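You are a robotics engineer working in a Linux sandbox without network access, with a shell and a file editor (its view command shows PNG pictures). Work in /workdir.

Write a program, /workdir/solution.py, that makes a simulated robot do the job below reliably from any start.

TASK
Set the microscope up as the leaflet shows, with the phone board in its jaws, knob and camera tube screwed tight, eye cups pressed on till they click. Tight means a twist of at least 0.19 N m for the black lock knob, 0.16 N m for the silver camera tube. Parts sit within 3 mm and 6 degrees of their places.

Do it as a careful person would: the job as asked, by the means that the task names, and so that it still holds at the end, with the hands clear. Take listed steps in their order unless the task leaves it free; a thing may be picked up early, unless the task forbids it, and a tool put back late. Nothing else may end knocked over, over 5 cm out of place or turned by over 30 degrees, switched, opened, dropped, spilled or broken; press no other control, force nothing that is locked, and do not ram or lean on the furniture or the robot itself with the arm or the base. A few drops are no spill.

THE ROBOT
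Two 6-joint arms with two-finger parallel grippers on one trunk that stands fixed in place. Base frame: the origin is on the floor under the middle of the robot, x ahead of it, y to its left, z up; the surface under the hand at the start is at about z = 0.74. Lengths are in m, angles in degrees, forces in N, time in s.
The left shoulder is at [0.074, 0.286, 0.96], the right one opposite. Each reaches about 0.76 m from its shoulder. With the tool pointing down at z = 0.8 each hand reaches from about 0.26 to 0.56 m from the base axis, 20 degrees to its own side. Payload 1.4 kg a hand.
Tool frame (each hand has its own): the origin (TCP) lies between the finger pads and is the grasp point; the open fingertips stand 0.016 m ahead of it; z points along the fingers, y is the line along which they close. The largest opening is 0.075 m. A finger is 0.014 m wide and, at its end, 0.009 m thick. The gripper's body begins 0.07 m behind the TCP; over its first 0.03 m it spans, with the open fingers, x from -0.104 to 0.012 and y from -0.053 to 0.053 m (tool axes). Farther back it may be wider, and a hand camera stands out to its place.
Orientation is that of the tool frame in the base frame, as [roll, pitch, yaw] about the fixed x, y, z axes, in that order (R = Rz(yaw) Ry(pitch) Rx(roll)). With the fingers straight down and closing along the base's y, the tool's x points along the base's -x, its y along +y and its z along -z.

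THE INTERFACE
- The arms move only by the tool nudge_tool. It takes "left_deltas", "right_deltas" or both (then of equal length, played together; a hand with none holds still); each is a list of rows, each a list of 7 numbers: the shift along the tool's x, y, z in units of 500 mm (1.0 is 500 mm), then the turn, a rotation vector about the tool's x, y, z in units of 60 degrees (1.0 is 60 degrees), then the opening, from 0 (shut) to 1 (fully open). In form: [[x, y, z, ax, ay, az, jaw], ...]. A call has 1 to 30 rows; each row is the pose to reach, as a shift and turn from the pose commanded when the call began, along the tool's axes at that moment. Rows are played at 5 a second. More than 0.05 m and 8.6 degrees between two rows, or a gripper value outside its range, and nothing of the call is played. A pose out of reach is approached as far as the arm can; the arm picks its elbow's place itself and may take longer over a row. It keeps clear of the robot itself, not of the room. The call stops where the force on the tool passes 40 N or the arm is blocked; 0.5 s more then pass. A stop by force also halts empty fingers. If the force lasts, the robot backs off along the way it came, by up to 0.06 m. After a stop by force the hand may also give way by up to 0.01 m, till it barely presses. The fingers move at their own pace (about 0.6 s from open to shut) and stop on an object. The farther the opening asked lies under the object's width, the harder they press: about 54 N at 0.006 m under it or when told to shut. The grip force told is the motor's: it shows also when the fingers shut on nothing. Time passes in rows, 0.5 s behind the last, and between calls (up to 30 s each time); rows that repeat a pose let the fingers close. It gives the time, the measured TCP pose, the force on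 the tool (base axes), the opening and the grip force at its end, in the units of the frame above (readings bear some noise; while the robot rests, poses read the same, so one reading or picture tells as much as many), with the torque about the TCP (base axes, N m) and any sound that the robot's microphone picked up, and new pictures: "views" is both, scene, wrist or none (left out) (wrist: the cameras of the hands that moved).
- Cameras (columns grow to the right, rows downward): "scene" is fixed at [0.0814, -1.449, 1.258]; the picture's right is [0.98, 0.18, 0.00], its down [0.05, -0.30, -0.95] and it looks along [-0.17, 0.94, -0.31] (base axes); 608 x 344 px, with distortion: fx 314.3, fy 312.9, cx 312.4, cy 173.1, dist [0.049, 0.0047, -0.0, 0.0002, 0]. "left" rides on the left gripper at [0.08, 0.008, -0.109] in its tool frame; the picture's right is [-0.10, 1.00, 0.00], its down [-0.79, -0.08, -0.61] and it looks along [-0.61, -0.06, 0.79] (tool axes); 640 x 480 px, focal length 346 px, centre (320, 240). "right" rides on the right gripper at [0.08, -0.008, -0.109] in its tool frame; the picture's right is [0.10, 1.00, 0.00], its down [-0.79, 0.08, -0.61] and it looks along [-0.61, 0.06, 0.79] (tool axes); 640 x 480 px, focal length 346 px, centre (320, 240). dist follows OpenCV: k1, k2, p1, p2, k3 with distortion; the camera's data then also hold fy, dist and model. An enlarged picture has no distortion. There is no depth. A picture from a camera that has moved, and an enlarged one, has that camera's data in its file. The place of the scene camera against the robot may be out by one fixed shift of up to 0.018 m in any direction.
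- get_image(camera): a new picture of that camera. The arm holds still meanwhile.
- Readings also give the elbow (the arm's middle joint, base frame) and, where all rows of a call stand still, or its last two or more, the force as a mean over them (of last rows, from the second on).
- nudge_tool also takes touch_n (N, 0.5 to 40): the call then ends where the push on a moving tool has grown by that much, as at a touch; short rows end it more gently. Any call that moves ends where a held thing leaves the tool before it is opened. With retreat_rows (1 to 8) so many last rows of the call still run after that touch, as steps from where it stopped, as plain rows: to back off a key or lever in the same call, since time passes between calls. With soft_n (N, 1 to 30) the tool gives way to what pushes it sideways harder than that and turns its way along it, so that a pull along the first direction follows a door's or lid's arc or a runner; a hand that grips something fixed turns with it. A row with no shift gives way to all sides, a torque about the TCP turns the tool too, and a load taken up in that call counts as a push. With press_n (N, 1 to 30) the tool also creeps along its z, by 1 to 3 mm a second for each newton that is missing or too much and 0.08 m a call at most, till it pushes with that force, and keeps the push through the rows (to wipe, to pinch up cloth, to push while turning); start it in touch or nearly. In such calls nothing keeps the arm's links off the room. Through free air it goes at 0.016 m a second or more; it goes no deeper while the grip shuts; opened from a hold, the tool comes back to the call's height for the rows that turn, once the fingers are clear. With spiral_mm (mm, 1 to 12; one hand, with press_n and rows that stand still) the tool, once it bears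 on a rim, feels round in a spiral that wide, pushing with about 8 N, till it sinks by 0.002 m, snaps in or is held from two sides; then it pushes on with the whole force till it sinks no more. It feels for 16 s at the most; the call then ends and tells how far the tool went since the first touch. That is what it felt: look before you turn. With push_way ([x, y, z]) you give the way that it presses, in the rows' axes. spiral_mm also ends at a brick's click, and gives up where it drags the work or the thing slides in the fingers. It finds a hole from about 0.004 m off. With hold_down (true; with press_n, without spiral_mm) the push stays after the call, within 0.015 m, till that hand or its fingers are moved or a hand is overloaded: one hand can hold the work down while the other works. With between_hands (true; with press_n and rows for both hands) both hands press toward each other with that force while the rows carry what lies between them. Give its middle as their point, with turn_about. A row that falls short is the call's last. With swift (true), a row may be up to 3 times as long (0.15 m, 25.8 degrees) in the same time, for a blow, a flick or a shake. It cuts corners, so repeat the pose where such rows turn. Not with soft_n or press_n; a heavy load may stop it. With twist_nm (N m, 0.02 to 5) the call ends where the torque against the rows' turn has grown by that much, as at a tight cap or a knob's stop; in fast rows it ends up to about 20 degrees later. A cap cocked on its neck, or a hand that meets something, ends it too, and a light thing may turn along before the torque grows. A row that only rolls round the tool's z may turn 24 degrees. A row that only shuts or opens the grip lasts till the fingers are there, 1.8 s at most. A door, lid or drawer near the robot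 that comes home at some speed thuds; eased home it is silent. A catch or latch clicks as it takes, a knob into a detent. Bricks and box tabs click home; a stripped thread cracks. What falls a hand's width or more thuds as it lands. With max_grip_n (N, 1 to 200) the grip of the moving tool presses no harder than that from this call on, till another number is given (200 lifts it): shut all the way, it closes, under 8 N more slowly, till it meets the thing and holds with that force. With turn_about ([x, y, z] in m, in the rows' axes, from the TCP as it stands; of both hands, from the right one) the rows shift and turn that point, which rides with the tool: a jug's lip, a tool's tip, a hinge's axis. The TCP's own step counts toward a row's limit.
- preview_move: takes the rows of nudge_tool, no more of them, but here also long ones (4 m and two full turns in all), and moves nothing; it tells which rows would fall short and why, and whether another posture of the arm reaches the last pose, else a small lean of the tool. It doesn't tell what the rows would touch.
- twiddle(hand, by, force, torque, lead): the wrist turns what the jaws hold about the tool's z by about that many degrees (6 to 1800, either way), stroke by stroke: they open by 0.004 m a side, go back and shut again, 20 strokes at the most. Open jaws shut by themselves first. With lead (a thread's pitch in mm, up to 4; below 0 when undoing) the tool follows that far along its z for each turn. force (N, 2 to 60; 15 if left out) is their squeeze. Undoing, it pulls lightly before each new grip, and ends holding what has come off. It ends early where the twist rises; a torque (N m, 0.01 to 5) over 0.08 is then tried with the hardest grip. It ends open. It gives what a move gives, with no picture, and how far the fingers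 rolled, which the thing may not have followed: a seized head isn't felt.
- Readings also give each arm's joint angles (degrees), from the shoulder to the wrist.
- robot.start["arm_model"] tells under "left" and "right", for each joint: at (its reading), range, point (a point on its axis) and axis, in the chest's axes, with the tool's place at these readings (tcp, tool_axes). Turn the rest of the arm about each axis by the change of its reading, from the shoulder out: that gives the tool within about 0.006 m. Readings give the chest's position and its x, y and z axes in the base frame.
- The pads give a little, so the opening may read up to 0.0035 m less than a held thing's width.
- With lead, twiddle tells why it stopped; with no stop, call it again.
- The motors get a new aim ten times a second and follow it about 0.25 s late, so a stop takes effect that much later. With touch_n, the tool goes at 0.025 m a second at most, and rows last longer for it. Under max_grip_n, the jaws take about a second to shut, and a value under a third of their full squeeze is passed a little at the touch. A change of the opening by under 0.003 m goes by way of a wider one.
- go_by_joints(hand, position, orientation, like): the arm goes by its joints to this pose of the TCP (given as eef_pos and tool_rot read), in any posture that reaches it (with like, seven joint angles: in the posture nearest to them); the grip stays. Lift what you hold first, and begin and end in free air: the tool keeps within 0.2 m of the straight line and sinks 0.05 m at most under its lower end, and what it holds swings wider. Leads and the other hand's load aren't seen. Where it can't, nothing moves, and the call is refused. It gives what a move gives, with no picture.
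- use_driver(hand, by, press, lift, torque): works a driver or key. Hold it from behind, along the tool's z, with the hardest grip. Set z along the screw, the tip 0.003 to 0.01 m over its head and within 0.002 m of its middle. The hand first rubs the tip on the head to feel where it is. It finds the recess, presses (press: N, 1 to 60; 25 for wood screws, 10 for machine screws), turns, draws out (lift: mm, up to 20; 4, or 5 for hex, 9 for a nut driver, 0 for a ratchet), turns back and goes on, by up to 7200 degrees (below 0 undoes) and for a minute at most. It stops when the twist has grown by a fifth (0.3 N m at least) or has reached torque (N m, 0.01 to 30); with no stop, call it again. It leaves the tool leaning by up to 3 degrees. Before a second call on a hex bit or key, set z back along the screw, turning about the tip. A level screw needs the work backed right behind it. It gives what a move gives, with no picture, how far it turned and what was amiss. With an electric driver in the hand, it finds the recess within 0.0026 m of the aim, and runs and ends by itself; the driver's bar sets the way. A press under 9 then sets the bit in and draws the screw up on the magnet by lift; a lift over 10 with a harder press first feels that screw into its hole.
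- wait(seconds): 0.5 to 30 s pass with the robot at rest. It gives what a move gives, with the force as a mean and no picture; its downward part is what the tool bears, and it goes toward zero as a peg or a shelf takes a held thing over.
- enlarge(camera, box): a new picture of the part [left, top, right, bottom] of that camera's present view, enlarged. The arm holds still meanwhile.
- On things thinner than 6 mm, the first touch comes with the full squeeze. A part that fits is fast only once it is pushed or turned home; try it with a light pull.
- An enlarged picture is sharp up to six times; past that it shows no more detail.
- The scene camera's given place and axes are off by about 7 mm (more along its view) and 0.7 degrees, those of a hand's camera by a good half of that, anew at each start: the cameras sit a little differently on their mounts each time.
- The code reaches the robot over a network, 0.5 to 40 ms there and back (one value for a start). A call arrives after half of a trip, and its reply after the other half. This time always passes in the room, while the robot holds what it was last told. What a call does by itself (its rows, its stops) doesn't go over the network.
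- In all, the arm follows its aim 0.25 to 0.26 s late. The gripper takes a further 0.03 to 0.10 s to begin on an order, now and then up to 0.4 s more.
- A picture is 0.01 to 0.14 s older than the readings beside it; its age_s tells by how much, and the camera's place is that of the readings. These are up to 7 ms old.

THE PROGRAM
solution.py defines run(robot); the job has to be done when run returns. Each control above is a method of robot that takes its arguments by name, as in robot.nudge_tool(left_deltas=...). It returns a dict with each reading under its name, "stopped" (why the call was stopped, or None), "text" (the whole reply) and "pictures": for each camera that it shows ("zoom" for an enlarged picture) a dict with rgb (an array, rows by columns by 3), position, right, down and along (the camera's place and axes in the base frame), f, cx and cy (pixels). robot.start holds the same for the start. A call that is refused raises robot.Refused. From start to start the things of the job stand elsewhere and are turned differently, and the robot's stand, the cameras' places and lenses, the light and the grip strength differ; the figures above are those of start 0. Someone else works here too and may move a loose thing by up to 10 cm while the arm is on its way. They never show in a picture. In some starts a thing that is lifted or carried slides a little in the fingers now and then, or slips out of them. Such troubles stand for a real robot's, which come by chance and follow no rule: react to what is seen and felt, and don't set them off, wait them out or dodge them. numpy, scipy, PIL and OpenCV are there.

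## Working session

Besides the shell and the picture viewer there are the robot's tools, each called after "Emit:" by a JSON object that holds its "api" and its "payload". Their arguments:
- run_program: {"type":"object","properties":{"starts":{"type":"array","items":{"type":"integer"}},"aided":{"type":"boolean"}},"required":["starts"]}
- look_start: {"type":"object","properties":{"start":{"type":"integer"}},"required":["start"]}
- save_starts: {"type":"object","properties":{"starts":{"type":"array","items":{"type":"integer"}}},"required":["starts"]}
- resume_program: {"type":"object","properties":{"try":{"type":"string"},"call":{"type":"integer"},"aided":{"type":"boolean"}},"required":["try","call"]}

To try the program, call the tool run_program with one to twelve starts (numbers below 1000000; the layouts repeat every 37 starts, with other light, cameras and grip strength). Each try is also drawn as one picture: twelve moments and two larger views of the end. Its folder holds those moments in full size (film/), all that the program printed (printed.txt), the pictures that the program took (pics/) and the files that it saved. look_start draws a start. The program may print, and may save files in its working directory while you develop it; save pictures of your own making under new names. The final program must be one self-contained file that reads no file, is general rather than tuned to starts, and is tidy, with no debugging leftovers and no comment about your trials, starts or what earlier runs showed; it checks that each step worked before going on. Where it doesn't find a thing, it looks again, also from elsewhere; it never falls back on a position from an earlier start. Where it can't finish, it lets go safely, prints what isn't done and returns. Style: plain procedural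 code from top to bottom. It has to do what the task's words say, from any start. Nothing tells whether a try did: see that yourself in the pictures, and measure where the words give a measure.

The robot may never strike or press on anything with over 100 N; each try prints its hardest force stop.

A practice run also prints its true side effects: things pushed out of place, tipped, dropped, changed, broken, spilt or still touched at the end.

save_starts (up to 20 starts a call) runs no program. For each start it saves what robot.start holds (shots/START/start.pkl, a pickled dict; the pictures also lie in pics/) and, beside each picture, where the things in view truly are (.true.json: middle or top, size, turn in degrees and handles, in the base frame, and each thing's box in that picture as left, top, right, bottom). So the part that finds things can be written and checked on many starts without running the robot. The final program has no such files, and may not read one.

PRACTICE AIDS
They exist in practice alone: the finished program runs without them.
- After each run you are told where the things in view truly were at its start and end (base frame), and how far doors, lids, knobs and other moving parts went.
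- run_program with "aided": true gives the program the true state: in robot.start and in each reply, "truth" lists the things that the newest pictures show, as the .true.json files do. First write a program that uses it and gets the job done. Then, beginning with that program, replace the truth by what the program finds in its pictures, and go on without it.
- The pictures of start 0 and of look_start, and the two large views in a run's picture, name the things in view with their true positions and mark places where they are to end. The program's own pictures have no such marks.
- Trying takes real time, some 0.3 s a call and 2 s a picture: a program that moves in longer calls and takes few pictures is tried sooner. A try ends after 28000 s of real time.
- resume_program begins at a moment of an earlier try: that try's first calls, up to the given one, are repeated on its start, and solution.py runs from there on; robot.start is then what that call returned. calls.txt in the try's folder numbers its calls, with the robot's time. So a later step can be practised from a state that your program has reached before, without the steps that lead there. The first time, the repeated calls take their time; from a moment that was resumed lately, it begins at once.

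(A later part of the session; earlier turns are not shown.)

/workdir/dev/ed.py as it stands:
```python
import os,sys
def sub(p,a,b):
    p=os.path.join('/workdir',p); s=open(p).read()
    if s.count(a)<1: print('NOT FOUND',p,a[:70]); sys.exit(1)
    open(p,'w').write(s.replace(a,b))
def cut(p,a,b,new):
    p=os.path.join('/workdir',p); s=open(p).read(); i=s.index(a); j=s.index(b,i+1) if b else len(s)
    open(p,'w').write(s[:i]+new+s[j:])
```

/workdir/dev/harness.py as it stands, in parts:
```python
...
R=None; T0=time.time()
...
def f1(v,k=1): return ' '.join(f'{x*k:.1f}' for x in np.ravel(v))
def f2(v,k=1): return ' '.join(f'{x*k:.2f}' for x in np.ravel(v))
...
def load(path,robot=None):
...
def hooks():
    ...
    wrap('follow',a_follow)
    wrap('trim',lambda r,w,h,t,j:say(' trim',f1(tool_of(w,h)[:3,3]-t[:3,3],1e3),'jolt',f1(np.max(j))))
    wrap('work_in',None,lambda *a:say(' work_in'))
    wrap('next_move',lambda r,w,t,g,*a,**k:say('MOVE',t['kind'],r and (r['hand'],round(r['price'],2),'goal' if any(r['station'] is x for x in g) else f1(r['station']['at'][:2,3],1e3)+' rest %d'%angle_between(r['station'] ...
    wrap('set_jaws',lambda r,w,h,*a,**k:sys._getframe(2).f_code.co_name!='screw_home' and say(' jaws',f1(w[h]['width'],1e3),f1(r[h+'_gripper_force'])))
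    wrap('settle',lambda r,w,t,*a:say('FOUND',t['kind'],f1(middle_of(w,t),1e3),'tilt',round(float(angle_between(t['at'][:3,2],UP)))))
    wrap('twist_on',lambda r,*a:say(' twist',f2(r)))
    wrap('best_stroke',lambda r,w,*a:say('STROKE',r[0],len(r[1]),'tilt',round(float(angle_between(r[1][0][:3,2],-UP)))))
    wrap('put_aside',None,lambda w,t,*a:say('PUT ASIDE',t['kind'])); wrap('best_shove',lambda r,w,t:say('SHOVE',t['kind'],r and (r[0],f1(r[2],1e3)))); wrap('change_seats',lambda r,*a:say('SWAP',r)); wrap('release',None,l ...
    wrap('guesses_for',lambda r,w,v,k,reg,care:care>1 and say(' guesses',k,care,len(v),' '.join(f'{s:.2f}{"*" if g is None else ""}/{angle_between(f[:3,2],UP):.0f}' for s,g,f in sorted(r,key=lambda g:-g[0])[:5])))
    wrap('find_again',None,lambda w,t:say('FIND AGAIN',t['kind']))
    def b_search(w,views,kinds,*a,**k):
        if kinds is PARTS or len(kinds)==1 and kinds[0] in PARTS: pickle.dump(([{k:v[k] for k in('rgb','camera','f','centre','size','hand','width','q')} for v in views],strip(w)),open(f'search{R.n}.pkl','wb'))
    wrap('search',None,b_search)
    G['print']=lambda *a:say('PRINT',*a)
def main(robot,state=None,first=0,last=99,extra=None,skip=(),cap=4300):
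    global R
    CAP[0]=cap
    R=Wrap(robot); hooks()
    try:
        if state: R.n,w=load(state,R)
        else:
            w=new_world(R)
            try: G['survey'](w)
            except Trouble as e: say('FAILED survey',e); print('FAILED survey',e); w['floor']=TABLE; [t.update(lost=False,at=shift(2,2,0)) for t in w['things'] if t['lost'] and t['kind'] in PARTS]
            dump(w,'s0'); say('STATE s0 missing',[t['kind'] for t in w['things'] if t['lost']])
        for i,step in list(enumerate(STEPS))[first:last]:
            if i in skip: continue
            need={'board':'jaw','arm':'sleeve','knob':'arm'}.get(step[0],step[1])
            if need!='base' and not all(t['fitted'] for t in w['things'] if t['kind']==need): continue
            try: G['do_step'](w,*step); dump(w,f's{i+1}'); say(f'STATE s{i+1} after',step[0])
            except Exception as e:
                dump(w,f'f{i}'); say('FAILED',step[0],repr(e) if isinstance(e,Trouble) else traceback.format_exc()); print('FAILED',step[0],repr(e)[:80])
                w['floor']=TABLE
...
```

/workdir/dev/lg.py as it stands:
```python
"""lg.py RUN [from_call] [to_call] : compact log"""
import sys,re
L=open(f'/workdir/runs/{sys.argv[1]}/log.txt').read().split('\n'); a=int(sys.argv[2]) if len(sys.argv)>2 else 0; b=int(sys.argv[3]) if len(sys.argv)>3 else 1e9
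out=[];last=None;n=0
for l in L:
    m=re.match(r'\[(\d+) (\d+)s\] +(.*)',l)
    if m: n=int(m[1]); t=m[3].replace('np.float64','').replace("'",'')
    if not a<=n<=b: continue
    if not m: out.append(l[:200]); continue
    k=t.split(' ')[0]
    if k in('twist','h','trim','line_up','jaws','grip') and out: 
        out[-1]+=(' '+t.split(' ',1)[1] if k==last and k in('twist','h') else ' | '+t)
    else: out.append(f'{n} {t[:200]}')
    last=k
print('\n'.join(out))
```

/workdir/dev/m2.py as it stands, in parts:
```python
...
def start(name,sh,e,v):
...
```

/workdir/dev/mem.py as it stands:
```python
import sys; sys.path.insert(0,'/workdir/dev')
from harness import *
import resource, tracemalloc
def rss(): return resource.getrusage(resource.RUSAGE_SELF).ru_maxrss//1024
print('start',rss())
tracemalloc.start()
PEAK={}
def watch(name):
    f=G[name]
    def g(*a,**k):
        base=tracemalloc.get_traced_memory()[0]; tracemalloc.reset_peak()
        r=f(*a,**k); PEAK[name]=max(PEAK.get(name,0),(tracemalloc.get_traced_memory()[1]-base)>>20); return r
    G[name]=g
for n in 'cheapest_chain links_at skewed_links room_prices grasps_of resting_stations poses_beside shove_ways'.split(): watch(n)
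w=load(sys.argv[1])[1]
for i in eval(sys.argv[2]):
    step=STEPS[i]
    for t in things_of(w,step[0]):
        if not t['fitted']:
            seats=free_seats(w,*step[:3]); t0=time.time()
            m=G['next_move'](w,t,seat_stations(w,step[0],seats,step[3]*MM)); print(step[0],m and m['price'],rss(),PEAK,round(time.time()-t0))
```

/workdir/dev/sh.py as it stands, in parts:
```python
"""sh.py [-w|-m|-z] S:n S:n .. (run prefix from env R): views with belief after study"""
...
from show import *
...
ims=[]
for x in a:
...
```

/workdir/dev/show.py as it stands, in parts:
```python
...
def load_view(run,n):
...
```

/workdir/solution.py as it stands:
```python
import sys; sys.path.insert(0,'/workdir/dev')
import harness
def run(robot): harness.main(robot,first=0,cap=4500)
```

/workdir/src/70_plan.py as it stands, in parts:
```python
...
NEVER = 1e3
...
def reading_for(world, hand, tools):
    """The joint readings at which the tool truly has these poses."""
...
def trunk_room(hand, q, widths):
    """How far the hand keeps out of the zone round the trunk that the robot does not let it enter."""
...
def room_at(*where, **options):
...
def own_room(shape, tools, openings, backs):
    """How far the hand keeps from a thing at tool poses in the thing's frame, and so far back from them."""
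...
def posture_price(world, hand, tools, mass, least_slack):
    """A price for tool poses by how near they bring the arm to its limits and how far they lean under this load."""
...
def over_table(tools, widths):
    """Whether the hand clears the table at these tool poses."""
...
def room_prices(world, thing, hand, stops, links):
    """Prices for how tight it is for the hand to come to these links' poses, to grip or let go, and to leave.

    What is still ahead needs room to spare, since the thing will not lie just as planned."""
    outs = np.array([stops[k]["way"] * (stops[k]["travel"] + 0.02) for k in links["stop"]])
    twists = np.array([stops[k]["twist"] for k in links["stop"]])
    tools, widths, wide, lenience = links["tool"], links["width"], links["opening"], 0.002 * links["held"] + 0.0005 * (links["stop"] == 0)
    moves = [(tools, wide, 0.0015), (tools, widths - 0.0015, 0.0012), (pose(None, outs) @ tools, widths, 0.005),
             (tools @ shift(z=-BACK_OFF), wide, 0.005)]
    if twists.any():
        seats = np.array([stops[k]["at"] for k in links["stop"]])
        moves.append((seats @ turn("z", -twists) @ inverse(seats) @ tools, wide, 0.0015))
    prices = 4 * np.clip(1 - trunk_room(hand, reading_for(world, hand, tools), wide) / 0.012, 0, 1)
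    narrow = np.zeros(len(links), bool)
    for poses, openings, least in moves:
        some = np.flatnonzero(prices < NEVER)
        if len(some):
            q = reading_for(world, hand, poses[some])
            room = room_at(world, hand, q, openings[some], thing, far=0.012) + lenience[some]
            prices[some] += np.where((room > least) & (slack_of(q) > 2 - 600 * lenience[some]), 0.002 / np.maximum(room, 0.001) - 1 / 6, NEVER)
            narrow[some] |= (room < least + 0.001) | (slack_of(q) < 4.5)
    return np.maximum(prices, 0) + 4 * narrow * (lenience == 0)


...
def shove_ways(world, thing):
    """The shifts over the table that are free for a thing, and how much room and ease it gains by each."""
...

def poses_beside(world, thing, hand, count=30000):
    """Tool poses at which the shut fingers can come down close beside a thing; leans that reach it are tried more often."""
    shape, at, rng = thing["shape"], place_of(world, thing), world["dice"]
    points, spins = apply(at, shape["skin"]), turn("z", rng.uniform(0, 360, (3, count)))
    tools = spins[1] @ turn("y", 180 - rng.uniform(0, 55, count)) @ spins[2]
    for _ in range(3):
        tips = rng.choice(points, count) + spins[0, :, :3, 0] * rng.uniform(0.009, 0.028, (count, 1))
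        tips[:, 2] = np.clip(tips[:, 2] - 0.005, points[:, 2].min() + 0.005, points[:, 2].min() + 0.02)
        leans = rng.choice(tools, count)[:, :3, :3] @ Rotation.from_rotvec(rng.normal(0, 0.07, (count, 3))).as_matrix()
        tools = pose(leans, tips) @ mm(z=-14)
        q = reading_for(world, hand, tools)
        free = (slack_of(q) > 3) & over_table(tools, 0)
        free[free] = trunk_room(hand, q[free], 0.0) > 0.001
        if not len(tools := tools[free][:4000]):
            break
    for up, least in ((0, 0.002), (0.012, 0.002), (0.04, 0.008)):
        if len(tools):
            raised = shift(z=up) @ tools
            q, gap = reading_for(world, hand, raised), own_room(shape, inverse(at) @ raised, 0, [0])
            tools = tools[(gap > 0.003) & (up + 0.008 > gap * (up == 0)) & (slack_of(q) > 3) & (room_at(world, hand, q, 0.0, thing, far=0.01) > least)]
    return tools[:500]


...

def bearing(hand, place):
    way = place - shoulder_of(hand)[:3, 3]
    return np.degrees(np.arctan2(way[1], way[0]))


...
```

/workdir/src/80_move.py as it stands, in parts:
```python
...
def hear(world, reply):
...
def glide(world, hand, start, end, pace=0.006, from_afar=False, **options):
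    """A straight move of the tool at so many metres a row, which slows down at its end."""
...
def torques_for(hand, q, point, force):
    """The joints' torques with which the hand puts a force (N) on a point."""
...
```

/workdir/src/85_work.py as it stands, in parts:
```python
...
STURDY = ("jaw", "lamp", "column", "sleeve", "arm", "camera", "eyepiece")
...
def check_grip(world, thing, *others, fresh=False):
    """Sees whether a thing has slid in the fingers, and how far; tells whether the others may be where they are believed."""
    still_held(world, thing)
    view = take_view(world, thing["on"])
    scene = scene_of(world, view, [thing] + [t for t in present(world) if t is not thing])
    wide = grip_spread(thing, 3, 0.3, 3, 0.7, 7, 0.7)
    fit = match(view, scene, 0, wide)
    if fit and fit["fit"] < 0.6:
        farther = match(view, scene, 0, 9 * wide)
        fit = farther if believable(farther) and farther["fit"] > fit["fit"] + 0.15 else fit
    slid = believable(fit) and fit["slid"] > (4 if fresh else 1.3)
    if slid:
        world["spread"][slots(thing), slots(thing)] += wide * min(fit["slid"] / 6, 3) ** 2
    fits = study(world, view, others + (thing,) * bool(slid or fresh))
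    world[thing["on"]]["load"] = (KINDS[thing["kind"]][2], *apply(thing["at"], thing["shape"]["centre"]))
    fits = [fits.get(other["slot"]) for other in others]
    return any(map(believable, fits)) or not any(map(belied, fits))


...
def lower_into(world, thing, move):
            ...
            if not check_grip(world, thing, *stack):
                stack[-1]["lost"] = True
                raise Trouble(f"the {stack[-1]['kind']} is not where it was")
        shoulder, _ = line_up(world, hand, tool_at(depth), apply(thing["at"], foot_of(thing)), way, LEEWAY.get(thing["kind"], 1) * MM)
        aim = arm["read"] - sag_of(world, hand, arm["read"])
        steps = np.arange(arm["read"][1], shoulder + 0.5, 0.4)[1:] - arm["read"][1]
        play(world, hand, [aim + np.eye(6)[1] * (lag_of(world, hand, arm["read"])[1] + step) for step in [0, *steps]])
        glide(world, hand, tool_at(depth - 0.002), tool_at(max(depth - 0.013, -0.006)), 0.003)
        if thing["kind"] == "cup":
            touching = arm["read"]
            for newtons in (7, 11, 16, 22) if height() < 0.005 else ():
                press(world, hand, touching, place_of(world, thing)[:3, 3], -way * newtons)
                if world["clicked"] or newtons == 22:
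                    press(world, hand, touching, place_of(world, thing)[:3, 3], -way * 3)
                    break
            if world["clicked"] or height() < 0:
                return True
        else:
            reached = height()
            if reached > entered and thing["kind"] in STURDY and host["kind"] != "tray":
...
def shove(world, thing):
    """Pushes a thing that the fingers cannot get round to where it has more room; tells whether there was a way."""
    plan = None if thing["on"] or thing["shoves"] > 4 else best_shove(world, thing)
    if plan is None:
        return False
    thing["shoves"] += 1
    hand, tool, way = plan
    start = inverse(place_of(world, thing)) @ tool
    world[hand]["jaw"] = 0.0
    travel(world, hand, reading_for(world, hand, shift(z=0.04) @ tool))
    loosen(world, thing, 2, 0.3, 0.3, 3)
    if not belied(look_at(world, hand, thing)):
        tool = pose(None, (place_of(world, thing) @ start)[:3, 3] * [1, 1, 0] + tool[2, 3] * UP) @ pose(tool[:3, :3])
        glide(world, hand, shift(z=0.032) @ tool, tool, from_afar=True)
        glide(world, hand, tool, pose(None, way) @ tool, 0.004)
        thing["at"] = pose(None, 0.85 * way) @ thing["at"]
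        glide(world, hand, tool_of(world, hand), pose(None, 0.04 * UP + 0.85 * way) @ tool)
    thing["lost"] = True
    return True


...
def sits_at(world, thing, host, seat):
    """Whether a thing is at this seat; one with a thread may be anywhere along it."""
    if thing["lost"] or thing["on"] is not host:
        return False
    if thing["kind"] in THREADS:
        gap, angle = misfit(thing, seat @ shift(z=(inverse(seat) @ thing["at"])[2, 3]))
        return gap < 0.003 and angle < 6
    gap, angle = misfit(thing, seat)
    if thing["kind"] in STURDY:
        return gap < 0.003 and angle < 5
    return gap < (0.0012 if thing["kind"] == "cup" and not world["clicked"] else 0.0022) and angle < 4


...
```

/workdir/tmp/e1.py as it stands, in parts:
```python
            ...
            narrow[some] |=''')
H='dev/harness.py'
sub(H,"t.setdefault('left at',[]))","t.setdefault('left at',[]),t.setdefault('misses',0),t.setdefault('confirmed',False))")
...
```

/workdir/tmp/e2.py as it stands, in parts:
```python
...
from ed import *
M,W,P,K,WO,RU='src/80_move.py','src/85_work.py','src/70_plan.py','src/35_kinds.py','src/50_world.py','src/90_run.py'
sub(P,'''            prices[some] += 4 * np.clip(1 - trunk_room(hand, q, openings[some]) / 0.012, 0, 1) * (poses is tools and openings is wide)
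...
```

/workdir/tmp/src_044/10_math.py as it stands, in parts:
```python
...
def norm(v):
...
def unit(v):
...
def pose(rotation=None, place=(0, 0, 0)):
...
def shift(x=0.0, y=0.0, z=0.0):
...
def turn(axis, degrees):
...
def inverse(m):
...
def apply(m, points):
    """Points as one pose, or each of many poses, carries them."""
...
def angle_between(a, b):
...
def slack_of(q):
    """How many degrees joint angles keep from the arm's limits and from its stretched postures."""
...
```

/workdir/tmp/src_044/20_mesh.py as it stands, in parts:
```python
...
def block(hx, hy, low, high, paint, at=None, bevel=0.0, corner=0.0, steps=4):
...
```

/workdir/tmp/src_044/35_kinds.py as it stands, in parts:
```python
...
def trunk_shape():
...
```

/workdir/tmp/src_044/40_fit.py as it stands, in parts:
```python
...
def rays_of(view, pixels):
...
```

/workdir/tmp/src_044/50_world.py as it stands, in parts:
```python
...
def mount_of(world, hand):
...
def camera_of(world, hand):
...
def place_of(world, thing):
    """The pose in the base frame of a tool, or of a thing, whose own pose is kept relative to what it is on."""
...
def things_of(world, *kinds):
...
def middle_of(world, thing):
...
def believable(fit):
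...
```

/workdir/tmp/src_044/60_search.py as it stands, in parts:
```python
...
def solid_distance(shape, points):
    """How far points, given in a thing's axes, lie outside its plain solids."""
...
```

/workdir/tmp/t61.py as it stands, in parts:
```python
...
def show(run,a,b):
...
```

View /workdir/tmp/a.png

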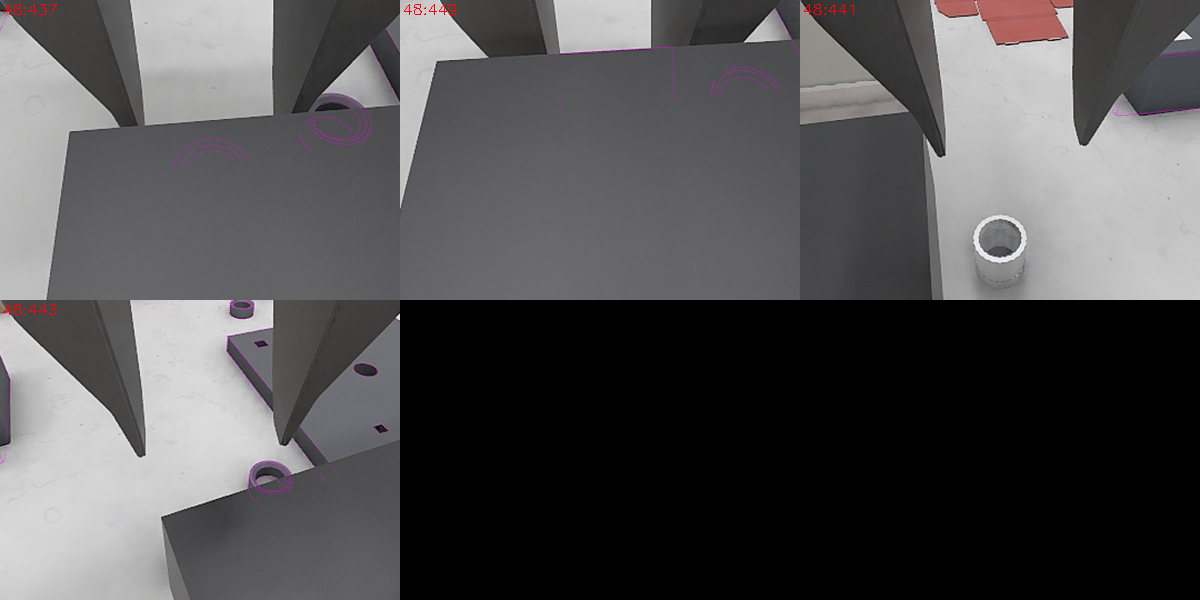

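```bash
cd /workdir; grep -n -A8 "def trunk_shape" src/*.py; grep -n -A8 "^def block" src/20_mesh.py; cat > /tmp/m3.py <<'EOF'
import sys; sys.path.insert(0,'/workdir/dev')
from harness import *
import show
V={n:show.load_view('044_start48',str(n)) for n in (437,449,441,443)}
def ray(n,px):
    v,w=V[n]; c=camera_of(w,v['hand']); return c[:3,3],c[:3,:3]@unit(rays_of(v,np.array(px,float)*1.6))
for n in V: print(n,f1(ray(n,(0,0))[0],1e3))
def tri(L):
    A=sum(np.eye(3)-np.outer(d,d) for o,d in L); b=sum((np.eye(3)-np.outer(d,d))@o for o,d in L); p=np.linalg.solve(A,b); return f1(p,1e3),[f1(norm(np.cross(p-o,d)),1e3) for o,d in L]
print(tri([ray(437,(70,132)),ray(449,(36,61)),ray(443,(162,217)),]))
print(tri([ray(437,(70,132)),ray(449,(36,61))]))
for z in (.85,.86,.87):
  for n,px in ((437,(70,132)),(437,(400,105)),(437,(47,300)),(449,(36,61)),(449,(400,41)),(443,(162,217)),(443,(400,140))):
    o,d=ray(n,px); print(z,n,f1(o+d*(z-o[2])/d[2],1e3))
EOF
python /tmp/m3.py
```

```text
src/35_kinds.py:77:def trunk_shape():
src/35_kinds.py-78-    return build([block(172, 450, 800, 852, "hand")])
src/35_kinds.py-79-
src/35_kinds.py-80-
src/35_kinds.py-81-def likenesses(kind):
src/35_kinds.py-82-    """The turns about its own z that leave a thing looking the same."""
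src/35_kinds.py-83-    return turn("z", np.arange(KINDS[kind][1]) * 360 / KINDS[kind][1])
src/35_kinds.py-84-
src/35_kinds.py-85-
49:def block(hx, hy, low, high, paint, at=None, bevel=0.0, corner=0.0, steps=4):
50-    side = [(hx, hy, low), (hx, hy, high)]
51-    if bevel:
52-        side = [(hx - bevel, hy - bevel, low), (hx, hy, low + bevel), (hx, hy, high - bevel),
53-                (hx - bevel, hy - bevel, high)]
54-    return prism([(0, 0, low)] + side + [(0, 0, high)], paint, at, corner, steps)
55-
56-
57-def drum(r, low, high, paint, at=None, bevel=0.0, sides=28):
437 134.6 413.4 916.3
449 133.5 411.9 900.2
441 188.4 266.0 993.0
443 86.8 449.4 994.5
('111.7 449.3 971.0', ['8.8', '15.0', '18.4'])
('128.4 425.5 925.1', ['4.1', '4.1'])
0.85 437 173.7 360.8 850.0
0.85 437 175.5 476.5 850.0
0.85 437 341.8 254.3 850.0
0.85 449 144.0 374.5 850.0
0.85 449 146.9 453.3 850.0
0.85 443 376.8 272.7 850.0
0.85 443 302.7 577.4 850.0
0.86 437 167.8 368.7 860.0
0.86 437 169.3 467.0 860.0
0.86 437 310.5 278.3 860.0
0.86 449 141.9 381.9 860.0
0.86 449 144.2 445.0 860.0
0.86 443 356.7 284.9 860.0
0.86 443 287.8 568.6 860.0
0.87 437 161.9 376.7 870.0
0.87 437 163.1 457.4 870.0
0.87 437 279.3 302.3 870.0
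0.87 449 139.8 389.4 870.0
0.87 449 141.6 436.8 870.0
0.87 443 336.6 297.2 870.0
0.87 443 272.8 559.7 870.0
```

```bash
cd /workdir; sed -i 's/np.array(px,float)\*1.6/(np.array([400,300])-np.array(px,float))*1.6/' /tmp/m3.py; python /tmp/m3.py
```

```text
437 134.6 413.4 916.3
449 133.5 411.9 900.2
441 188.4 266.0 993.0
443 86.8 449.4 994.5
('171.7 441.6 876.6', ['2.9', '3.8', '6.6'])
('174.4 440.2 878.0', ['0.6', '0.6'])
0.85 437 203.0 460.8 850.0
0.85 437 204.2 310.7 850.0
0.85 437 143.4 451.2 850.0
0.85 449 226.7 474.7 850.0
0.85 449 229.6 307.3 850.0
0.85 443 182.6 444.1 850.0
0.85 443 180.9 182.7 850.0
0.86 437 192.7 453.6 860.0
0.86 437 193.7 326.2 860.0
0.86 437 142.1 445.5 860.0
0.86 449 208.1 462.2 860.0
0.86 449 210.4 328.1 860.0
0.86 443 175.9 444.5 860.0
0.86 443 174.4 201.1 860.0
0.87 437 182.4 446.5 870.0
0.87 437 183.2 341.7 870.0
0.87 437 140.7 439.8 870.0
0.87 449 189.6 449.7 870.0
0.87 449 191.3 349.0 870.0
0.87 443 169.3 444.8 870.0
0.87 443 167.9 219.6 870.0
```

```bash
cd /workdir; python - <<'EOF'
import sys; sys.path.insert(0,'dev')
from ed import *
sub('src/35_kinds.py','block(172, 450, 800, 852, "hand")','block(175, 444, 800, 879, "hand")')
sub('src/70_plan.py','''    prices = 4 * np.clip(1 - trunk_room(hand, reading_for(world, hand, tools), wide) / 0.012, 0, 1)
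''','''    sight = np.linspace(tools[:, :3, 3], (tools @ mount_of(world, hand))[:, :3, 3], 8)
    prices = 3.0 * (solid_distance(trunk_shape(), sight.reshape(-1, 3)) < 0.008).reshape(8, -1).any(0)
    prices += 4 * np.clip(1 - trunk_room(hand, reading_for(world, hand, tools), wide) / 0.012, 0, 1)
''')
sub('src/85_work.py','''        fit = farther if believable(farther) and farther["fit"] > fit["fit"] + 0.15 else fit''','''        fit = farther if believable(farther) and farther["fit"] > max(fit["fit"] + 0.15, 0.56) else fit''')
EOF
python dev/lg.py 044_start38 760 1100 | cut -c1-230 | grep -a -v "^[0-9]* look $" | head -150
```

```text
760 follow 45.0 off(world) 0.5 -0.8 -1.0 ang 0.2 F 6.1 -6.8 2.2
761 look tube 0.63/0.6 [-0.2 -0.5 -0.4 | -0.3 -0.2 -0.1] err 3.3 -11.5 1.0
761 STROKE right 24 tilt 7
766 look tube 0.60/1.7 [1.7 0.1 -0.4 | -0.2 -0.0 0.2] err 2.9 -13.5 0.6
767 follow 37.0 off(world) 1.3 0.1 -1.8 ang 0.2 F 0.7 0.6 2.4 | trim -2.5 -1.2 -1.7 jolt 0.0 | trim 2.1 -0.4 -0.8 jolt 0.0 | twist 0.09 0.07 0.07 0.05 0.09 0.05
808 STOPPED stopped in row 11 (right hand): the torque grew by the amount asked; the commanded pose is
808 follow 2.3 off(world) -1.6 -2.9 -1.7 ang 118.0 F 0.2 -0.6 0.4 | twist 0.14 0.24 0.37 0.58
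814 follow 45.0 off(world) -1.9 -0.1 -1.3 ang 0.7 F -7.4 -0.8 -3.5
815 look tube 0.57/0.8 [0.6 -0.4 -0.6 | 0.5 -0.7 0.2] err 3.4 -14.3 -0.8
815 STATE s10 after tube
815 MOVE camera (left, (1.98), 609.9 161.9 rest 0, tilt, 52, 6.7 48.6 94.9 -7.9 66.9 -20.8)
820 look camera 0.72/1.0 [-0.1 0.2 -0.2 | 0.0 0.1 -2.4] err 10.8 -17.7 0.4
821 follow 37.0 off(world) -0.7 -0.1 -0.9 ang 0.3 F -5.5 0.7 1.9 | jaws 40.0 55.5
823 follow 30.0 off(world) -2.2 1.0 -3.4 ang 0.4 F -1.1 0.8 -4.2 | grip (0.57, slid, 1.9) | grip (0.58, slid, 1.8)
824 look camera 0.57/0.9 [0.0 0.2 -0.7 | 0.4 0.1 -0.0] err 11.4 -17.1 -0.2
824 MOVE camera (left, (0.44), goal, tilt, 54, 49.5 48.2 50.5 30.7 93.6 0.2) | grip (0.46, slid, 1.0) | grip (0.47, slid, 1.2)
826 look base None ; body 0.78/1.8 ; arm 0.65/2.2 ; column None ; tube 0.47/1.0 | line_up miss 1.10
830 follow 11.0 off(world) -2.1 0.5 10.5 ang 0.8 F 3.7 -5.9 2.9 | h 17.7
830 work_in
831 follow 0.0 off(world) -0.2 2.3 -17.9 ang 1.9 F 3.3 -5.4 0.7 | h -0.5 -0.5
832 follow 3.5 off(world) -1.5 0.3 5.2 ang 0.5 F 3.0 -4.4 4.8 | h -0.8 | jaws 53.3 0.1
834 follow 45.0 off(world) 1.3 -1.4 0.2 ang 0.2 F 6.0 -6.6 2.0
835 look camera 0.67/1.3 [0.2 1.1 -0.3 | -0.7 1.2 0.5] err 3.6 -14.9 1.0
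835 STATE s11 after camera
835 MOVE eyepiece (left, (0.99), 523.4 54.8 rest 0, tilt, 30, 26.2 46.8 81.3 26.0 89.0 -3.8)
837 look eyepiece 0.70/0.7 [0.3 0.2 -0.1 | 0.2 -0.1 -1.4] err 8.6 -15.8 0.5
838 follow 37.0 off(world) -1.0 0.6 -0.9 ang 0.1 F -5.2 3.5 1.3 | jaws 28.3 56.0
840 follow 30.0 off(world) -1.7 1.7 -2.1 ang 0.5 F -0.6 0.3 -3.0 | grip (0.67, slid, 1.4)
841 look eyepiece 0.66/1.0 [-0.2 0.1 0.1 | 0.7 0.3 0.0] err 7.7 -15.3 0.6
841 MOVE eyepiece (left, (0.37), goal, tilt, 40, 54.6 40.1 61.6 42.2 90.5 -45.7) | grip (0.82, slid, 0.5)
843 look base 0.72/1.5 err 1.2 -13.9 0.1 ; body 0.69/1.8 ; arm 0.65/1.6 ; column None | line_up miss 0.98
849 follow 11.0 off(world) 0.6 1.6 -2.1 ang 0.7 F 0.3 -1.4 1.8 | h 6.8 6.8 6.8
850 follow 10.8 off(world) -3.2 1.0 5.0 ang 0.6 F -1.5 0.8 4.9 | h -0.1 | jaws 41.6 0.0
852 follow 45.0 off(world) 1.0 0.4 -0.4 ang 0.2 F 3.3 -6.3 1.0
853 look eyepiece 0.85/0.6 [-0.3 -0.3 -0.4 | -0.1 0.6 -0.5] err 2.0 -13.4 0.1
853 MOVE eyepiece (left, (1.18), 403.1 231.5 rest 0, tilt, 38, -1.2 25.7 125.1 20.8 55.3 -70.1)
855 look eyepiece 0.72/0.7 [0.7 -0.0 0.0 | 0.1 0.1 1.0] err 12.7 -12.7 0.4
856 follow 37.0 off(world) 1.7 1.3 0.8 ang 0.3 F 0.0 1.3 1.7 | trim 2.6 1.9 0.7 jolt 0.0 | trim 0.5 1.4 0.6 jolt 0.0 | jaws 28.3 55.8
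860 follow 30.0 off(world) -2.1 0.8 -0.8 ang 0.4 F 0.3 -0.1 -3.4 | grip (0.81, slid, 0.8)
861 look eyepiece 0.80/1.5 [-0.3 1.0 -0.2 | 1.5 0.7 0.0] err 12.3 -10.8 0.3
861 MOVE eyepiece (left, (0.36), goal, tilt, 51, 58.2 43.5 61.4 27.3 94.6 -30.9) | grip (0.76, slid, 0.3)
863 look base None ; body 0.66/1.2 ; arm None | line_up miss 1.02
867 follow 11.0 off(world) -0.5 1.0 -1.3 ang 0.3 F 0.4 -1.0 2.4 | h 8.1 8.1 8.1
868 follow 12.1 off(world) -3.3 0.0 5.3 ang 0.3 F -1.1 -0.5 4.8 | h 0.2 | jaws 41.4 0.0
870 follow 45.0 off(world) 0.0 -1.1 0.1 ang 0.3 F 4.2 -5.7 2.0
871 look eyepiece 0.73/0.9 [0.3 -0.1 0.4 | -0.4 1.5 0.2] err 0.6 -12.0 1.1
871 STATE s12 after eyepiece
871 MOVE cup (left, (6.99), 687.1 354.7 rest 0, tilt, 45, -4.4 65.8 63.7 9.4 97.9 5.7)
871 MOVE cup (left, (2.51), 462.8 353.5 rest 0, tilt, 23, -6.7 35.9 111.9 15.5 100.3 21.7)
873 look cup 0.68/0.4 [0.7 0.2 0.0 | 0.0 -0.0 -0.2] err 16.4 -12.5 0.4
874 follow 37.0 off(world) -0.7 0.6 -0.7 ang 0.2 F -4.5 -0.8 0.8 | jaws 32.3 55.8
876 follow 30.0 off(world) -1.3 0.2 -1.1 ang 0.2 F 0.1 -0.8 -3.1 | grip (0.66, slid, 4.7)
877 look cup 0.66/0.7 [1.2 1.3 1.3 | 1.5 -1.5 0.0] err 15.9 -13.6 1.5
877 MOVE cup (left, (0.83), goal, tilt, 40, 58.5 48.5 41.6 56.7 109.1 -14.6) | grip (0.56, slid, 1.2) | grip (0.56, slid, 1.2)
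879 look base 0.79/2.1 err 0.3 -14.2 0.1 ; body 0.60/2.1 ; arm 0.61/1.2 ; column None ; eyepiece 0.75/4.2 | line_up miss 0.96
885 follow 10.5 off(world) -4.6 1.1 10.1 ang 0.3 F 1.6 -7.2 5.2 | h 5.1 5.1 5.1
886 follow 22.3 off(world) 1.8 0.1 -9.3 ang 1.0 F -1.7 -0.1 -3.0 | grip (0.56, slid, 1.3) | grip (0.56, slid, 1.3)
887 look base 0.80/1.2 err 0.2 -14.1 0.1 ; body 0.69/2.1 ; arm 0.58/0.8 ; column None ; eyepiece 0.81/1.2 ; cup 0.57/1.3 [-0.3 -0.3 -0.6 | -1.4 1.4 -0.0] err -280.9 -536.9 244.8
891 SOUND [heard: snap] | line_up miss 1.31
893 follow 10.5 off(world) -4.7 0.2 4.4 ang 0.9 F -1.3 -3.8 9.2 | h 0.0 | jaws 45.3 0.0
897 follow 45.0 off(world) 0.7 0.0 -0.3 ang 0.2 F 4.5 -6.9 2.7
898 look cup 0.58/1.6 [0.8 -1.1 1.1 | -0.1 0.6 -0.1] err -279.2 -537.7 227.4
898 MOVE cup (left, (7.04), 687.1 354.7 rest 0, tilt, 45, -4.4 65.9 63.8 9.3 98.1 5.7)
900 look cup 0.90/0.9 [-1.5 0.6 -1.2 | -0.1 0.2 0.1] err 16.6 -17.7 0.7
901 follow 37.0 off(world) -1.9 -0.2 -2.0 ang 0.4 F -9.0 -1.8 2.1 | trim 1.3 0.2 1.2 jolt 0.0 | jaws 31.9 55.5
904 follow 30.0 off(world) -0.3 -0.6 -2.3 ang 0.2 F -1.4 -0.7 -3.3 | grip (0.88, slid, 3.0)
905 look cup 0.88/0.8 [0.8 0.5 1.0 | -0.1 0.1 0.0] err 16.0 -16.8 -0.4
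905 MOVE cup (left, (0.69), goal, tilt, 50, 56.2 41.8 59.5 31.9 81.8 -42.8) | grip (0.80, slid, 0.1)
908 look body None ; eyepiece 0.74/1.0 | line_up miss 0.27
914 follow 10.5 off(world) -4.2 -5.9 8.2 ang 1.5 F 0.0 -1.4 5.5 | h 3.3
916 STOPPED stopped in row 3 (left hand): the arm was blocked; the commanded pose is now the measured 
916 SOUND [heard: snap] | jaws 45.1 0.0
919 follow 45.0 off(world) 0.5 0.7 -5.3 ang 1.0 F 4.2 -6.1 0.9
920 look cup 0.70/2.9 [0.1 -0.9 -2.2 | 0.5 4.8 -0.2] err 1.0 -13.0 -0.9
920 MOVE cup (right, (1.38), 392.4 -225.5 rest 26, tilt, 27, 9.4 -3.6 112.0 43.4 88.1 40.5)
926 look cup 0.69/3.0 [-0.3 1.1 0.7 | -0.0 -1.6 -1.2] err 1.6 -12.5 0.1
927 follow 37.0 off(world) 0.0 -0.2 0.6 ang 0.2 F -0.1 2.0 2.6 | jaws 33.1 56.4
929 follow 36.5 off(world) -2.5 0.7 -2.9 ang 0.6 F -4.7 -0.6 -2.8 | grip (0.42, slid, 4.1) | grip (0.20, slid, 20.6)
930 look cup 0.40/2.0 [0.2 0.7 0.7 | 0.3 -0.9 -0.0] err -0.2 -12.0 -0.9
930 MOVE cup (right, (0.36), goal, tilt, 26, 26.9 -3.9 114.3 44.5 100.0 -63.6) | grip (0.49, slid, 3.4) | grip (0.33, slid, 24.4)
932 look base 0.71/2.6 err -0.3 -14.1 0.1 ; body 0.49/0.9 ; arm 0.52/1.1 ; column None ; eyepiece 0.14/0.3 ; cup 0.50/2.1 [0.2 0.4 1.6 | 0.0 -1.3 -0.0] err -0.1 -11.7 0.7 | line_up miss 1.18
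936 follow 10.5 off(world) -6.0 -1.4 23.8 ang 1.8 F -8.9 1.0 17.0 | h 18.0 18.0 18.0
937 follow 1.8 off(world) 0.5 -1.0 3.3 ang 0.7 F 1.1 2.4 2.1 | grip (0.53, slid, 0.9) | grip (0.54, slid, 0.9)
938 look base 0.72/2.5 err -0.1 -14.4 0.1 ; body 0.46/2.3 ; arm 0.53/0.6 ; column None ; eyepiece 0.13/0.2 | line_up miss 0.37
942 CAPPED
```

```bash
cd /workdir; python dev/lg.py 044_start46 296 335 | cut -c1-230
```

```text
296 follow 37.0 off(world) -2.4 1.5 -1.8 ang 0.5 F -6.8 1.5 1.6 | trim -0.1 0.3 1.1 jolt 0.0 | jaws 45.4 55.2
299 follow 30.0 off(world) 1.2 -0.3 1.3 ang 0.4 F -0.2 0.6 -2.2 | grip (0.88, slid, 0.6)
300 look sleeve 0.87/0.6 [-0.2 -0.5 -0.2 | -0.2 0.1 -0.0] err -18.3 -18.2 2.2
300 MOVE sleeve (right, (0.4), goal, tilt, 45, 22.4 13.8 130.2 -11.5 107.8 21.1) | grip (0.87, slid, 0.3)
302 look base None ; column 0.76/0.9 | line_up miss 0.97
306 follow 11.0 off(world) 2.1 -0.1 8.5 ang 0.8 F -1.3 1.1 6.8 | h 95.5
306 work_in
307 follow 0.0 off(world) -1.2 -1.1 -6.9 ang 0.8 F 6.6 1.7 -0.1 | h 88.6 88.6
308 follow 92.6 off(world) 0.2 0.9 5.1 ang 0.1 F -1.6 -0.9 6.2 | h -0.8 | jaws 57.1 0.1
310 follow 45.0 off(world) 0.3 0.1 -0.2 ang 0.4 F 3.8 0.4 -0.4
311 look sleeve 0.85/0.9 [0.0 0.3 0.4 | -1.3 -0.2 -0.9] err -8.5 -11.0 0.4
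311 STATE s6 after sleeve
311 MOVE arm (right, (1.06), 526.9 -519.3 rest 0, tilt, 8, -25.8 69.3 39.3 60.1 94.0 42.2)
313 look arm 0.71/2.5 [3.1 4.4 1.6 | 0.0 -0.1 -0.1] err -16.8 -15.4 -0.1
314 follow 37.0 off(world) -9.2 5.5 -6.9 ang 2.8 F 7.5 -1.9 6.3 | trim -5.4 5.0 -3.4 jolt 0.0 | trim 2.4 1.8 -1.1 jolt 0.0 | jaws 40.0 56.0
318 STOPPED stopped in row 11 (right hand): the force on the tool passed its limit at 40 N (the readin
318 follow 30.0 off(world) -14.8 8.0 -23.0 ang 3.7 F 8.2 -3.8 -0.3 | grip (0.65, slid, 11.9)
319 look arm 0.66/0.8 [5.7 -0.1 0.9 | 0.0 -1.1 -0.0] err -22.8 -13.7 -6.0
319 MOVE arm (right, (0.39), goal, tilt, 7, 13.8 30.3 83.5 62.8 94.6 109.7) | grip (0.67, slid, 0.1)
322 look base 0.76/0.9 err -9.2 -8.5 0.3 ; column 0.78/1.1 | line_up miss 0.93
327 follow 11.0 off(world) 1.0 0.1 -1.6 ang 0.4 F 3.9 0.2 -1.5 | h 37.4 37.4 37.4
328 follow 41.4 off(world) 1.1 0.3 5.8 ang 0.2 F 2.7 0.1 6.6 | h -0.2 | jaws 51.1 0.0
330 follow 45.0 off(world) -0.9 0.1 -2.6 ang 0.5 F -5.4 -2.3 -2.0
331 look arm 0.68/0.9 [0.6 -0.6 0.5 | 0.5 -0.1 -0.2] err -9.7 -9.0 1.1
331 STATE s7 after arm
331 MOVE knob (right, (1.18), 549.8 -246.2 rest 0, tilt, 0, 12.4 64.0 55.4 55.2 88.0 -66.9)
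334 look knob 0.73/0.5 [-0.3 -0.5 -0.0 | 0.1 -0.0 -0.7] err -11.5 -14.6 -0.4
335 follow 37.0 off(world) 0.0 0.2 -1.1 ang 0.1 F -1.0 -0.1 2.1
```

```bash
cd /workdir; grep -a "^\[318" runs/044_start46/log.txt | cut -c1-300; python - <<'EOF'
import sys; sys.path.insert(0,'/workdir/dev')
from harness import *
rec=pickle.load(open('runs/044_start46/rec.pkl','rb'))
for r in rec:
    if 312<=r[0]<=320: print(r[0],len(r[2]),'aim',f1(r[2][-1]),'| read',f1(r[3]),'| F',f1(r[5]),'T',f2(r[6]),f1(r[7],1e3))
EOF
R=044 python dev/sh.py -m 46:313 46:319; python - <<'EOF'
from PIL import Image
import glob
a=Image.open('/workdir/tmp/a.png'); f=sorted(glob.glob('/workdir/runs/044_start46/film/*')); print(f)
b=Image.open(f[4]).convert('RGB'); print(b.size)
im=Image.new('RGB',(max(a.width,b.width),a.height+b.height)); im.paste(a,(0,0)); im.paste(b,(0,a.height)); im.save('/workdir/tmp/a.png')
EOF
```

```text
[318 1734s] STOPPED stopped in row 11 (right hand): the force on the tool passed its limit at 40 N (the readin
[318 1734s]  follow 30.0 off(world) -14.8 8.0 -23.0 ang 3.7 F 8.2 -3.8 -0.3
312 24 aim -25.3 66.1 35.7 66.7 94.0 42.6 | read -25.5 66.3 36.7 67.4 94.6 42.4 | F -3.4 1.1 -0.7 T -0.02 0.07 0.03 56.1
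313 2 aim -25.3 66.1 35.7 66.7 94.0 42.6 | read -25.5 66.2 36.8 66.8 94.6 42.4 | F -1.1 0.5 -0.6 T -0.05 0.04 -0.01 56.1
314 16 aim -26.1 73.5 34.6 61.9 94.8 42.1 | read -25.7 73.2 33.3 65.0 94.2 42.7 | F 7.5 -1.9 6.3 T -0.05 0.25 -0.05 56.1
315 2 aim -25.7 70.3 34.7 61.9 94.2 42.7 | read -25.6 71.9 35.1 63.2 94.0 42.8 | F 2.6 -0.4 -0.8 T 0.01 0.07 -0.06 56.1
316 2 aim -25.6 73.5 32.7 61.9 94.0 42.8 | read -25.5 72.3 33.7 62.4 94.0 42.7 | F -7.7 4.2 0.7 T 0.01 0.03 -0.01 56.1
317 4 aim -25.6 73.5 32.7 61.9 94.0 42.8 | read -25.5 72.8 32.2 63.0 94.1 42.7 | F 1.4 -1.2 1.5 T -0.02 0.55 0.02 40.0
318 11 aim -25.5 74.7 21.3 72.2 94.2 42.7 | read -25.5 72.2 32.2 67.5 94.1 42.7 | F 8.2 -3.8 -0.3 T 0.03 -0.07 -0.03 40.0
319 2 aim -25.5 71.1 31.7 67.8 94.2 42.7 | read -25.5 73.2 32.7 65.2 94.0 42.7 | F 9.3 -4.9 -3.0 T 0.05 -0.02 0.03 40.0
['/workdir/runs/044_start46/film/00_0s.png', '/workdir/runs/044_start46/film/01_45s.png', '/workdir/runs/044_start46/film/02_92s.png', '/workdir/runs/044_start46/film/03_181s.png', '/workdir/runs/044_start46/film/04_277s.png', '/workdir/runs/044_start46/film/05_384s.png', '/workdir/runs/044_start46/film/06_603s.png', '/workdir/runs/044_start46/film/07_834s.png', '/workdir/runs/044_start46/film/08_1085s.png', '/workdir/runs/044_start46/film/09_1269s.png', '/workdir/runs/044_start46/film/10_1488s.png', '/workdir/runs/044_start46/film/11_1697s.png']
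(640, 400)
```

View /workdir/tmp/a.png

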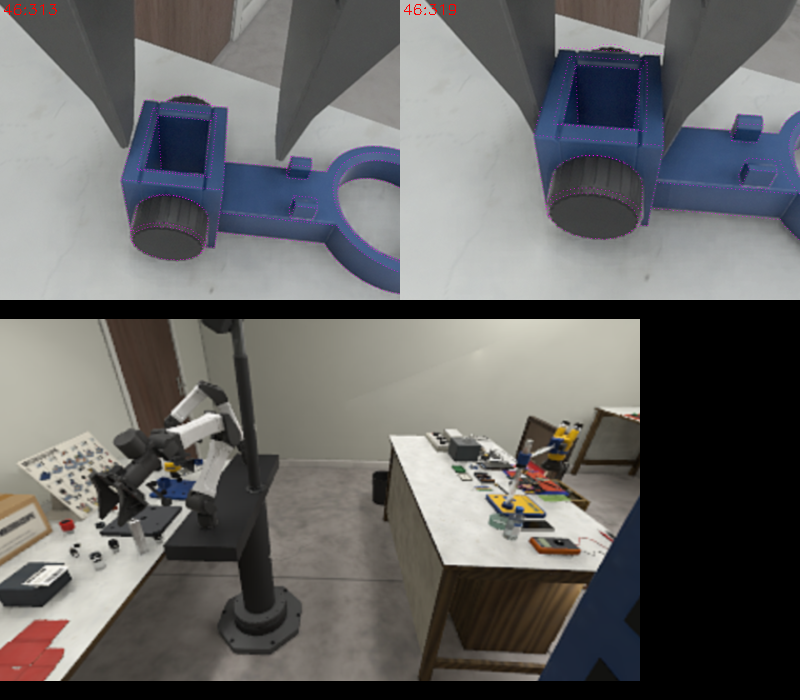

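```bash
cd /workdir; python - <<'EOF'
import sys; sys.path.insert(0,'dev')
from ed import *
sub('src/70_plan.py','''            narrow[some] |= (room < least + 0.001) | (slack_of(q) < 4.5)
''','''            prices[some] += 0.08 * np.maximum(40 - q[:, 2], 0)
            narrow[some] |= (room < least + 0.001) | (slack_of(q) < 4.5)
''')
sub('src/85_work.py','''    if thing["kind"] in STURDY:
        return gap < 0.003 and angle < 5
    return gap < (0.0012 if thing["kind"] == "cup" and not world["clicked"] else 0.0022) and angle < 4
''','''    if thing["kind"] == "cup":
        return gap < 0.006 if world["clicked"] else gap < 0.0012 and angle < 4
    return (gap < 0.003 and angle < 5) if thing["kind"] in STURDY else (gap < 0.0022 and angle < 4)
''')
cut('src/70_plan.py','def poses_beside(','def bearing(','''def poses_near(world, thing, hand, atop, count=30000):
    """Tool poses at which the shut fingers can come down on a thing or close beside it; leans that reach are tried more often."""
    shape, at, rng = thing["shape"], place_of(world, thing), world["dice"]
    points, spins = apply(at, shape["skin"]), turn("z", rng.uniform(0, 360, (3, count)))
    tools = spins[1] @ turn("y", 180 - rng.uniform(0, 55, count)) @ spins[2]
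    for _ in range(3):
        tips = rng.choice(points, count) + spins[0, :, :3, 0] * rng.uniform(0.009, 0.028, (count, 1)) * (0.2 if atop else 1)
        tips[:, 2] = tips[:, 2] + 0.009 if atop else np.clip(tips[:, 2] - 0.005, points[:, 2].min() + 0.005, points[:, 2].min() + 0.02)
        leans = rng.choice(tools, count)[:, :3, :3] @ Rotation.from_rotvec(rng.normal(0, 0.07, (count, 3))).as_matrix()
        tools = pose(leans, tips) @ mm(z=-14)
        q = reading_for(world, hand, tools)
        free = (slack_of(q) > 3) & over_table(tools, 0)
        if atop:
            free &= solid_distance(shape, apply(inverse(at), tips - 0.012 * UP)) < -0.002
        free[free] = trunk_room(hand, q[free], 0.0) > 0.001
        if not len(tools := tools[free][:4000]):
            break
    for up, least in ((0, 0.002), (0.012, 0.002), (0.04, 0.008)):
        if len(tools):
            raised = shift(z=up) @ tools
            q, gap = reading_for(world, hand, raised), own_room(shape, inverse(at) @ raised, 0, [0])
            tools = tools[(gap > 0.003) & (up + 0.008 > gap * (up == 0)) & (slack_of(q) > 3) & (room_at(world, hand, q, 0.0, thing, far=0.01) > least)]
    return tools[:500]


def best_shove(world, thing):
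    """A hand, a tool pose and a shift with which the shut fingers push a thing to a better place; or None.

    A low thing can also be dragged from on top, which the last value tells."""
    shape, at, (ways, gains) = thing["shape"], place_of(world, thing), shove_ways(world, thing)
    best, low = (NEVER, None), bool(np.ptp(apply(at, shape["points"])[:, 2]) < 0.023)
    for hand, atop in itertools.product(HANDS, {False, low}) if len(ways) else ():
        if not len(tools := poses_near(world, thing, hand, atop)):
            continue
        bites = [own_room(shape, inverse(at) @ pose(None, 0.011 * (-UP if atop else unit(way))) @ tools, 0, [0]) for way in ways]
        way, tool = np.nonzero(np.array(bites) < -0.002)
        levers = apply(tools[tool], [0, 0, 0.012]) - apply(at, shape["centre"])
        off_centre = np.abs(np.cross(levers, unit(ways[way]))[:, 2]) + atop * (0.005 + 0.2 * norm(levers))
        prices = 100 * (off_centre - gains[way]) + posture_price(world, hand, tools, 0, 3)[tool] / 2
        for some in np.array_split(np.argsort(prices)[:6000], 10) if len(prices) >= 10 else ():
            for part, up, least in ((1, 0, 0.001), (0.66, 0, 0.001), (0.33, 0, 0.001), (1, 0.04, 0.005)):
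                if len(some := some[prices[some] < best[0]]):
                    q = reading_for(world, hand, pose(None, part * ways[way[some]] + up * UP) @ tools[tool[some]])
                    some = some[(slack_of(q) > 3) & (room_at(world, hand, q, 0.0, thing, far=0.01) > least)]
            if len(some):
                best = prices[some[0]], (hand, tools[tool[some[0]]], ways[way[some[0]]], atop)
    return best[1]


''')
sub('src/85_work.py','''    hand, tool, way = plan
''','''    hand, tool, way, atop = plan
''')
sub('src/85_work.py','''        glide(world, hand, tool, pose(None, way) @ tool, 0.004)
''','''        torques = atop * torques_for(hand, world[hand]["read"], tool[:3, 3], -5 * UP)
        if atop:
            tool = shift(z=-0.005) @ tool
            glide(world, hand, shift(z=0.005) @ tool, tool, torques=torques)
        glide(world, hand, tool, pose(None, way) @ tool, 0.004, torques=torques)
''')
sub('dev/harness.py',"(r[0],f1(r[2],1e3))","(r[0],f1(r[2],1e3),'atop' if r[3] else '',round(float(angle_between(r[1][:3,2],-UP))))")
EOF
sed -i 's/poses_beside/poses_near/' dev/mem.py
cat > /tmp/m4.py <<'EOF'
import sys; sys.path.insert(0,'/workdir/dev')
from harness import *
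for f,kind,k in (('043/s0','plate',0),('038/s0','lamp',None)):
    w=load('runs/044_start'+f[1:]+'.pkl')[1]
    t=max(things_of(w,kind),key=lambda t:middle_of(w,t)[0])
    for i in range(3):
        t0=time.time(); r=best_shove(w,t); print(kind,f1(middle_of(w,t),1e3),r and (r[0],f1(apply(r[1],[0,0,.014]),1e3),f1(angle_between(r[1][:3,2],-UP)),f1(r[2],1e3),r[3]),round(time.time()-t0))
EOF
python /tmp/m4.py
```

```text
plate 210.0 -300.7 744.9 ('right', '204.6 -301.7 758.9', '19.8', '67.6 18.1 0.0', True) 6
plate 210.0 -300.7 744.9 ('right', '213.8 -300.1 758.9', '15.9', '67.6 18.1 0.0', True) 5
plate 210.0 -300.7 744.9 ('right', '210.9 -300.0 758.9', '21.2', '67.6 18.1 0.0', True) 6
lamp 713.0 88.9 747.9 ('left', '676.9 90.5 765.1', '41.2', '-43.5 11.6 0.0', True) 4
lamp 713.0 88.9 747.9 ('left', '676.0 93.4 762.8', '38.2', '-67.6 18.1 0.0', True) 4
lamp 713.0 88.9 747.9 ('left', '673.4 91.9 762.6', '39.5', '-67.6 18.1 0.0', True) 3
```

```bash
cd /workdir; python - <<'EOF'
import sys; sys.path.insert(0,'dev')
from ed import *
sub('dev/harness.py',"""        if state: R.n,w=load(state,R)
""","""        if state:
            R.n,w=load(state,R)
            if robot.start['clock']<1:
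                R.n=0; hear(w,robot.start); [w[h].update(adrift=True,aim=w[h]['read'],jaw=1.) for h in HANDS]
            if prep: prep(w)
""")
sub('dev/harness.py',"extra=None,skip=(),cap=4300)","extra=None,skip=(),cap=4300,prep=None)")
EOF
cat > solution.py <<'EOF'
import sys, os; sys.path.insert(0,'/workdir/dev')
import harness
from harness import things_of, middle_of
def run(robot):
    s=int(os.getcwd().split('start')[-1]); st=f'/workdir/runs/044_start{s}/s0.pkl'
    def far_only(w):
        near=min(things_of(w,'lamp'),key=lambda t:middle_of(w,t)[0]); w['things']=[t for t in w['things'] if t is not near]
    if s==43: harness.main(robot,state=st,first=0,last=1,cap=480)
    if s==38: harness.main(robot,state=st,first=3,last=4,cap=480,prep=far_only)
EOF
```

```text
(no output)
```

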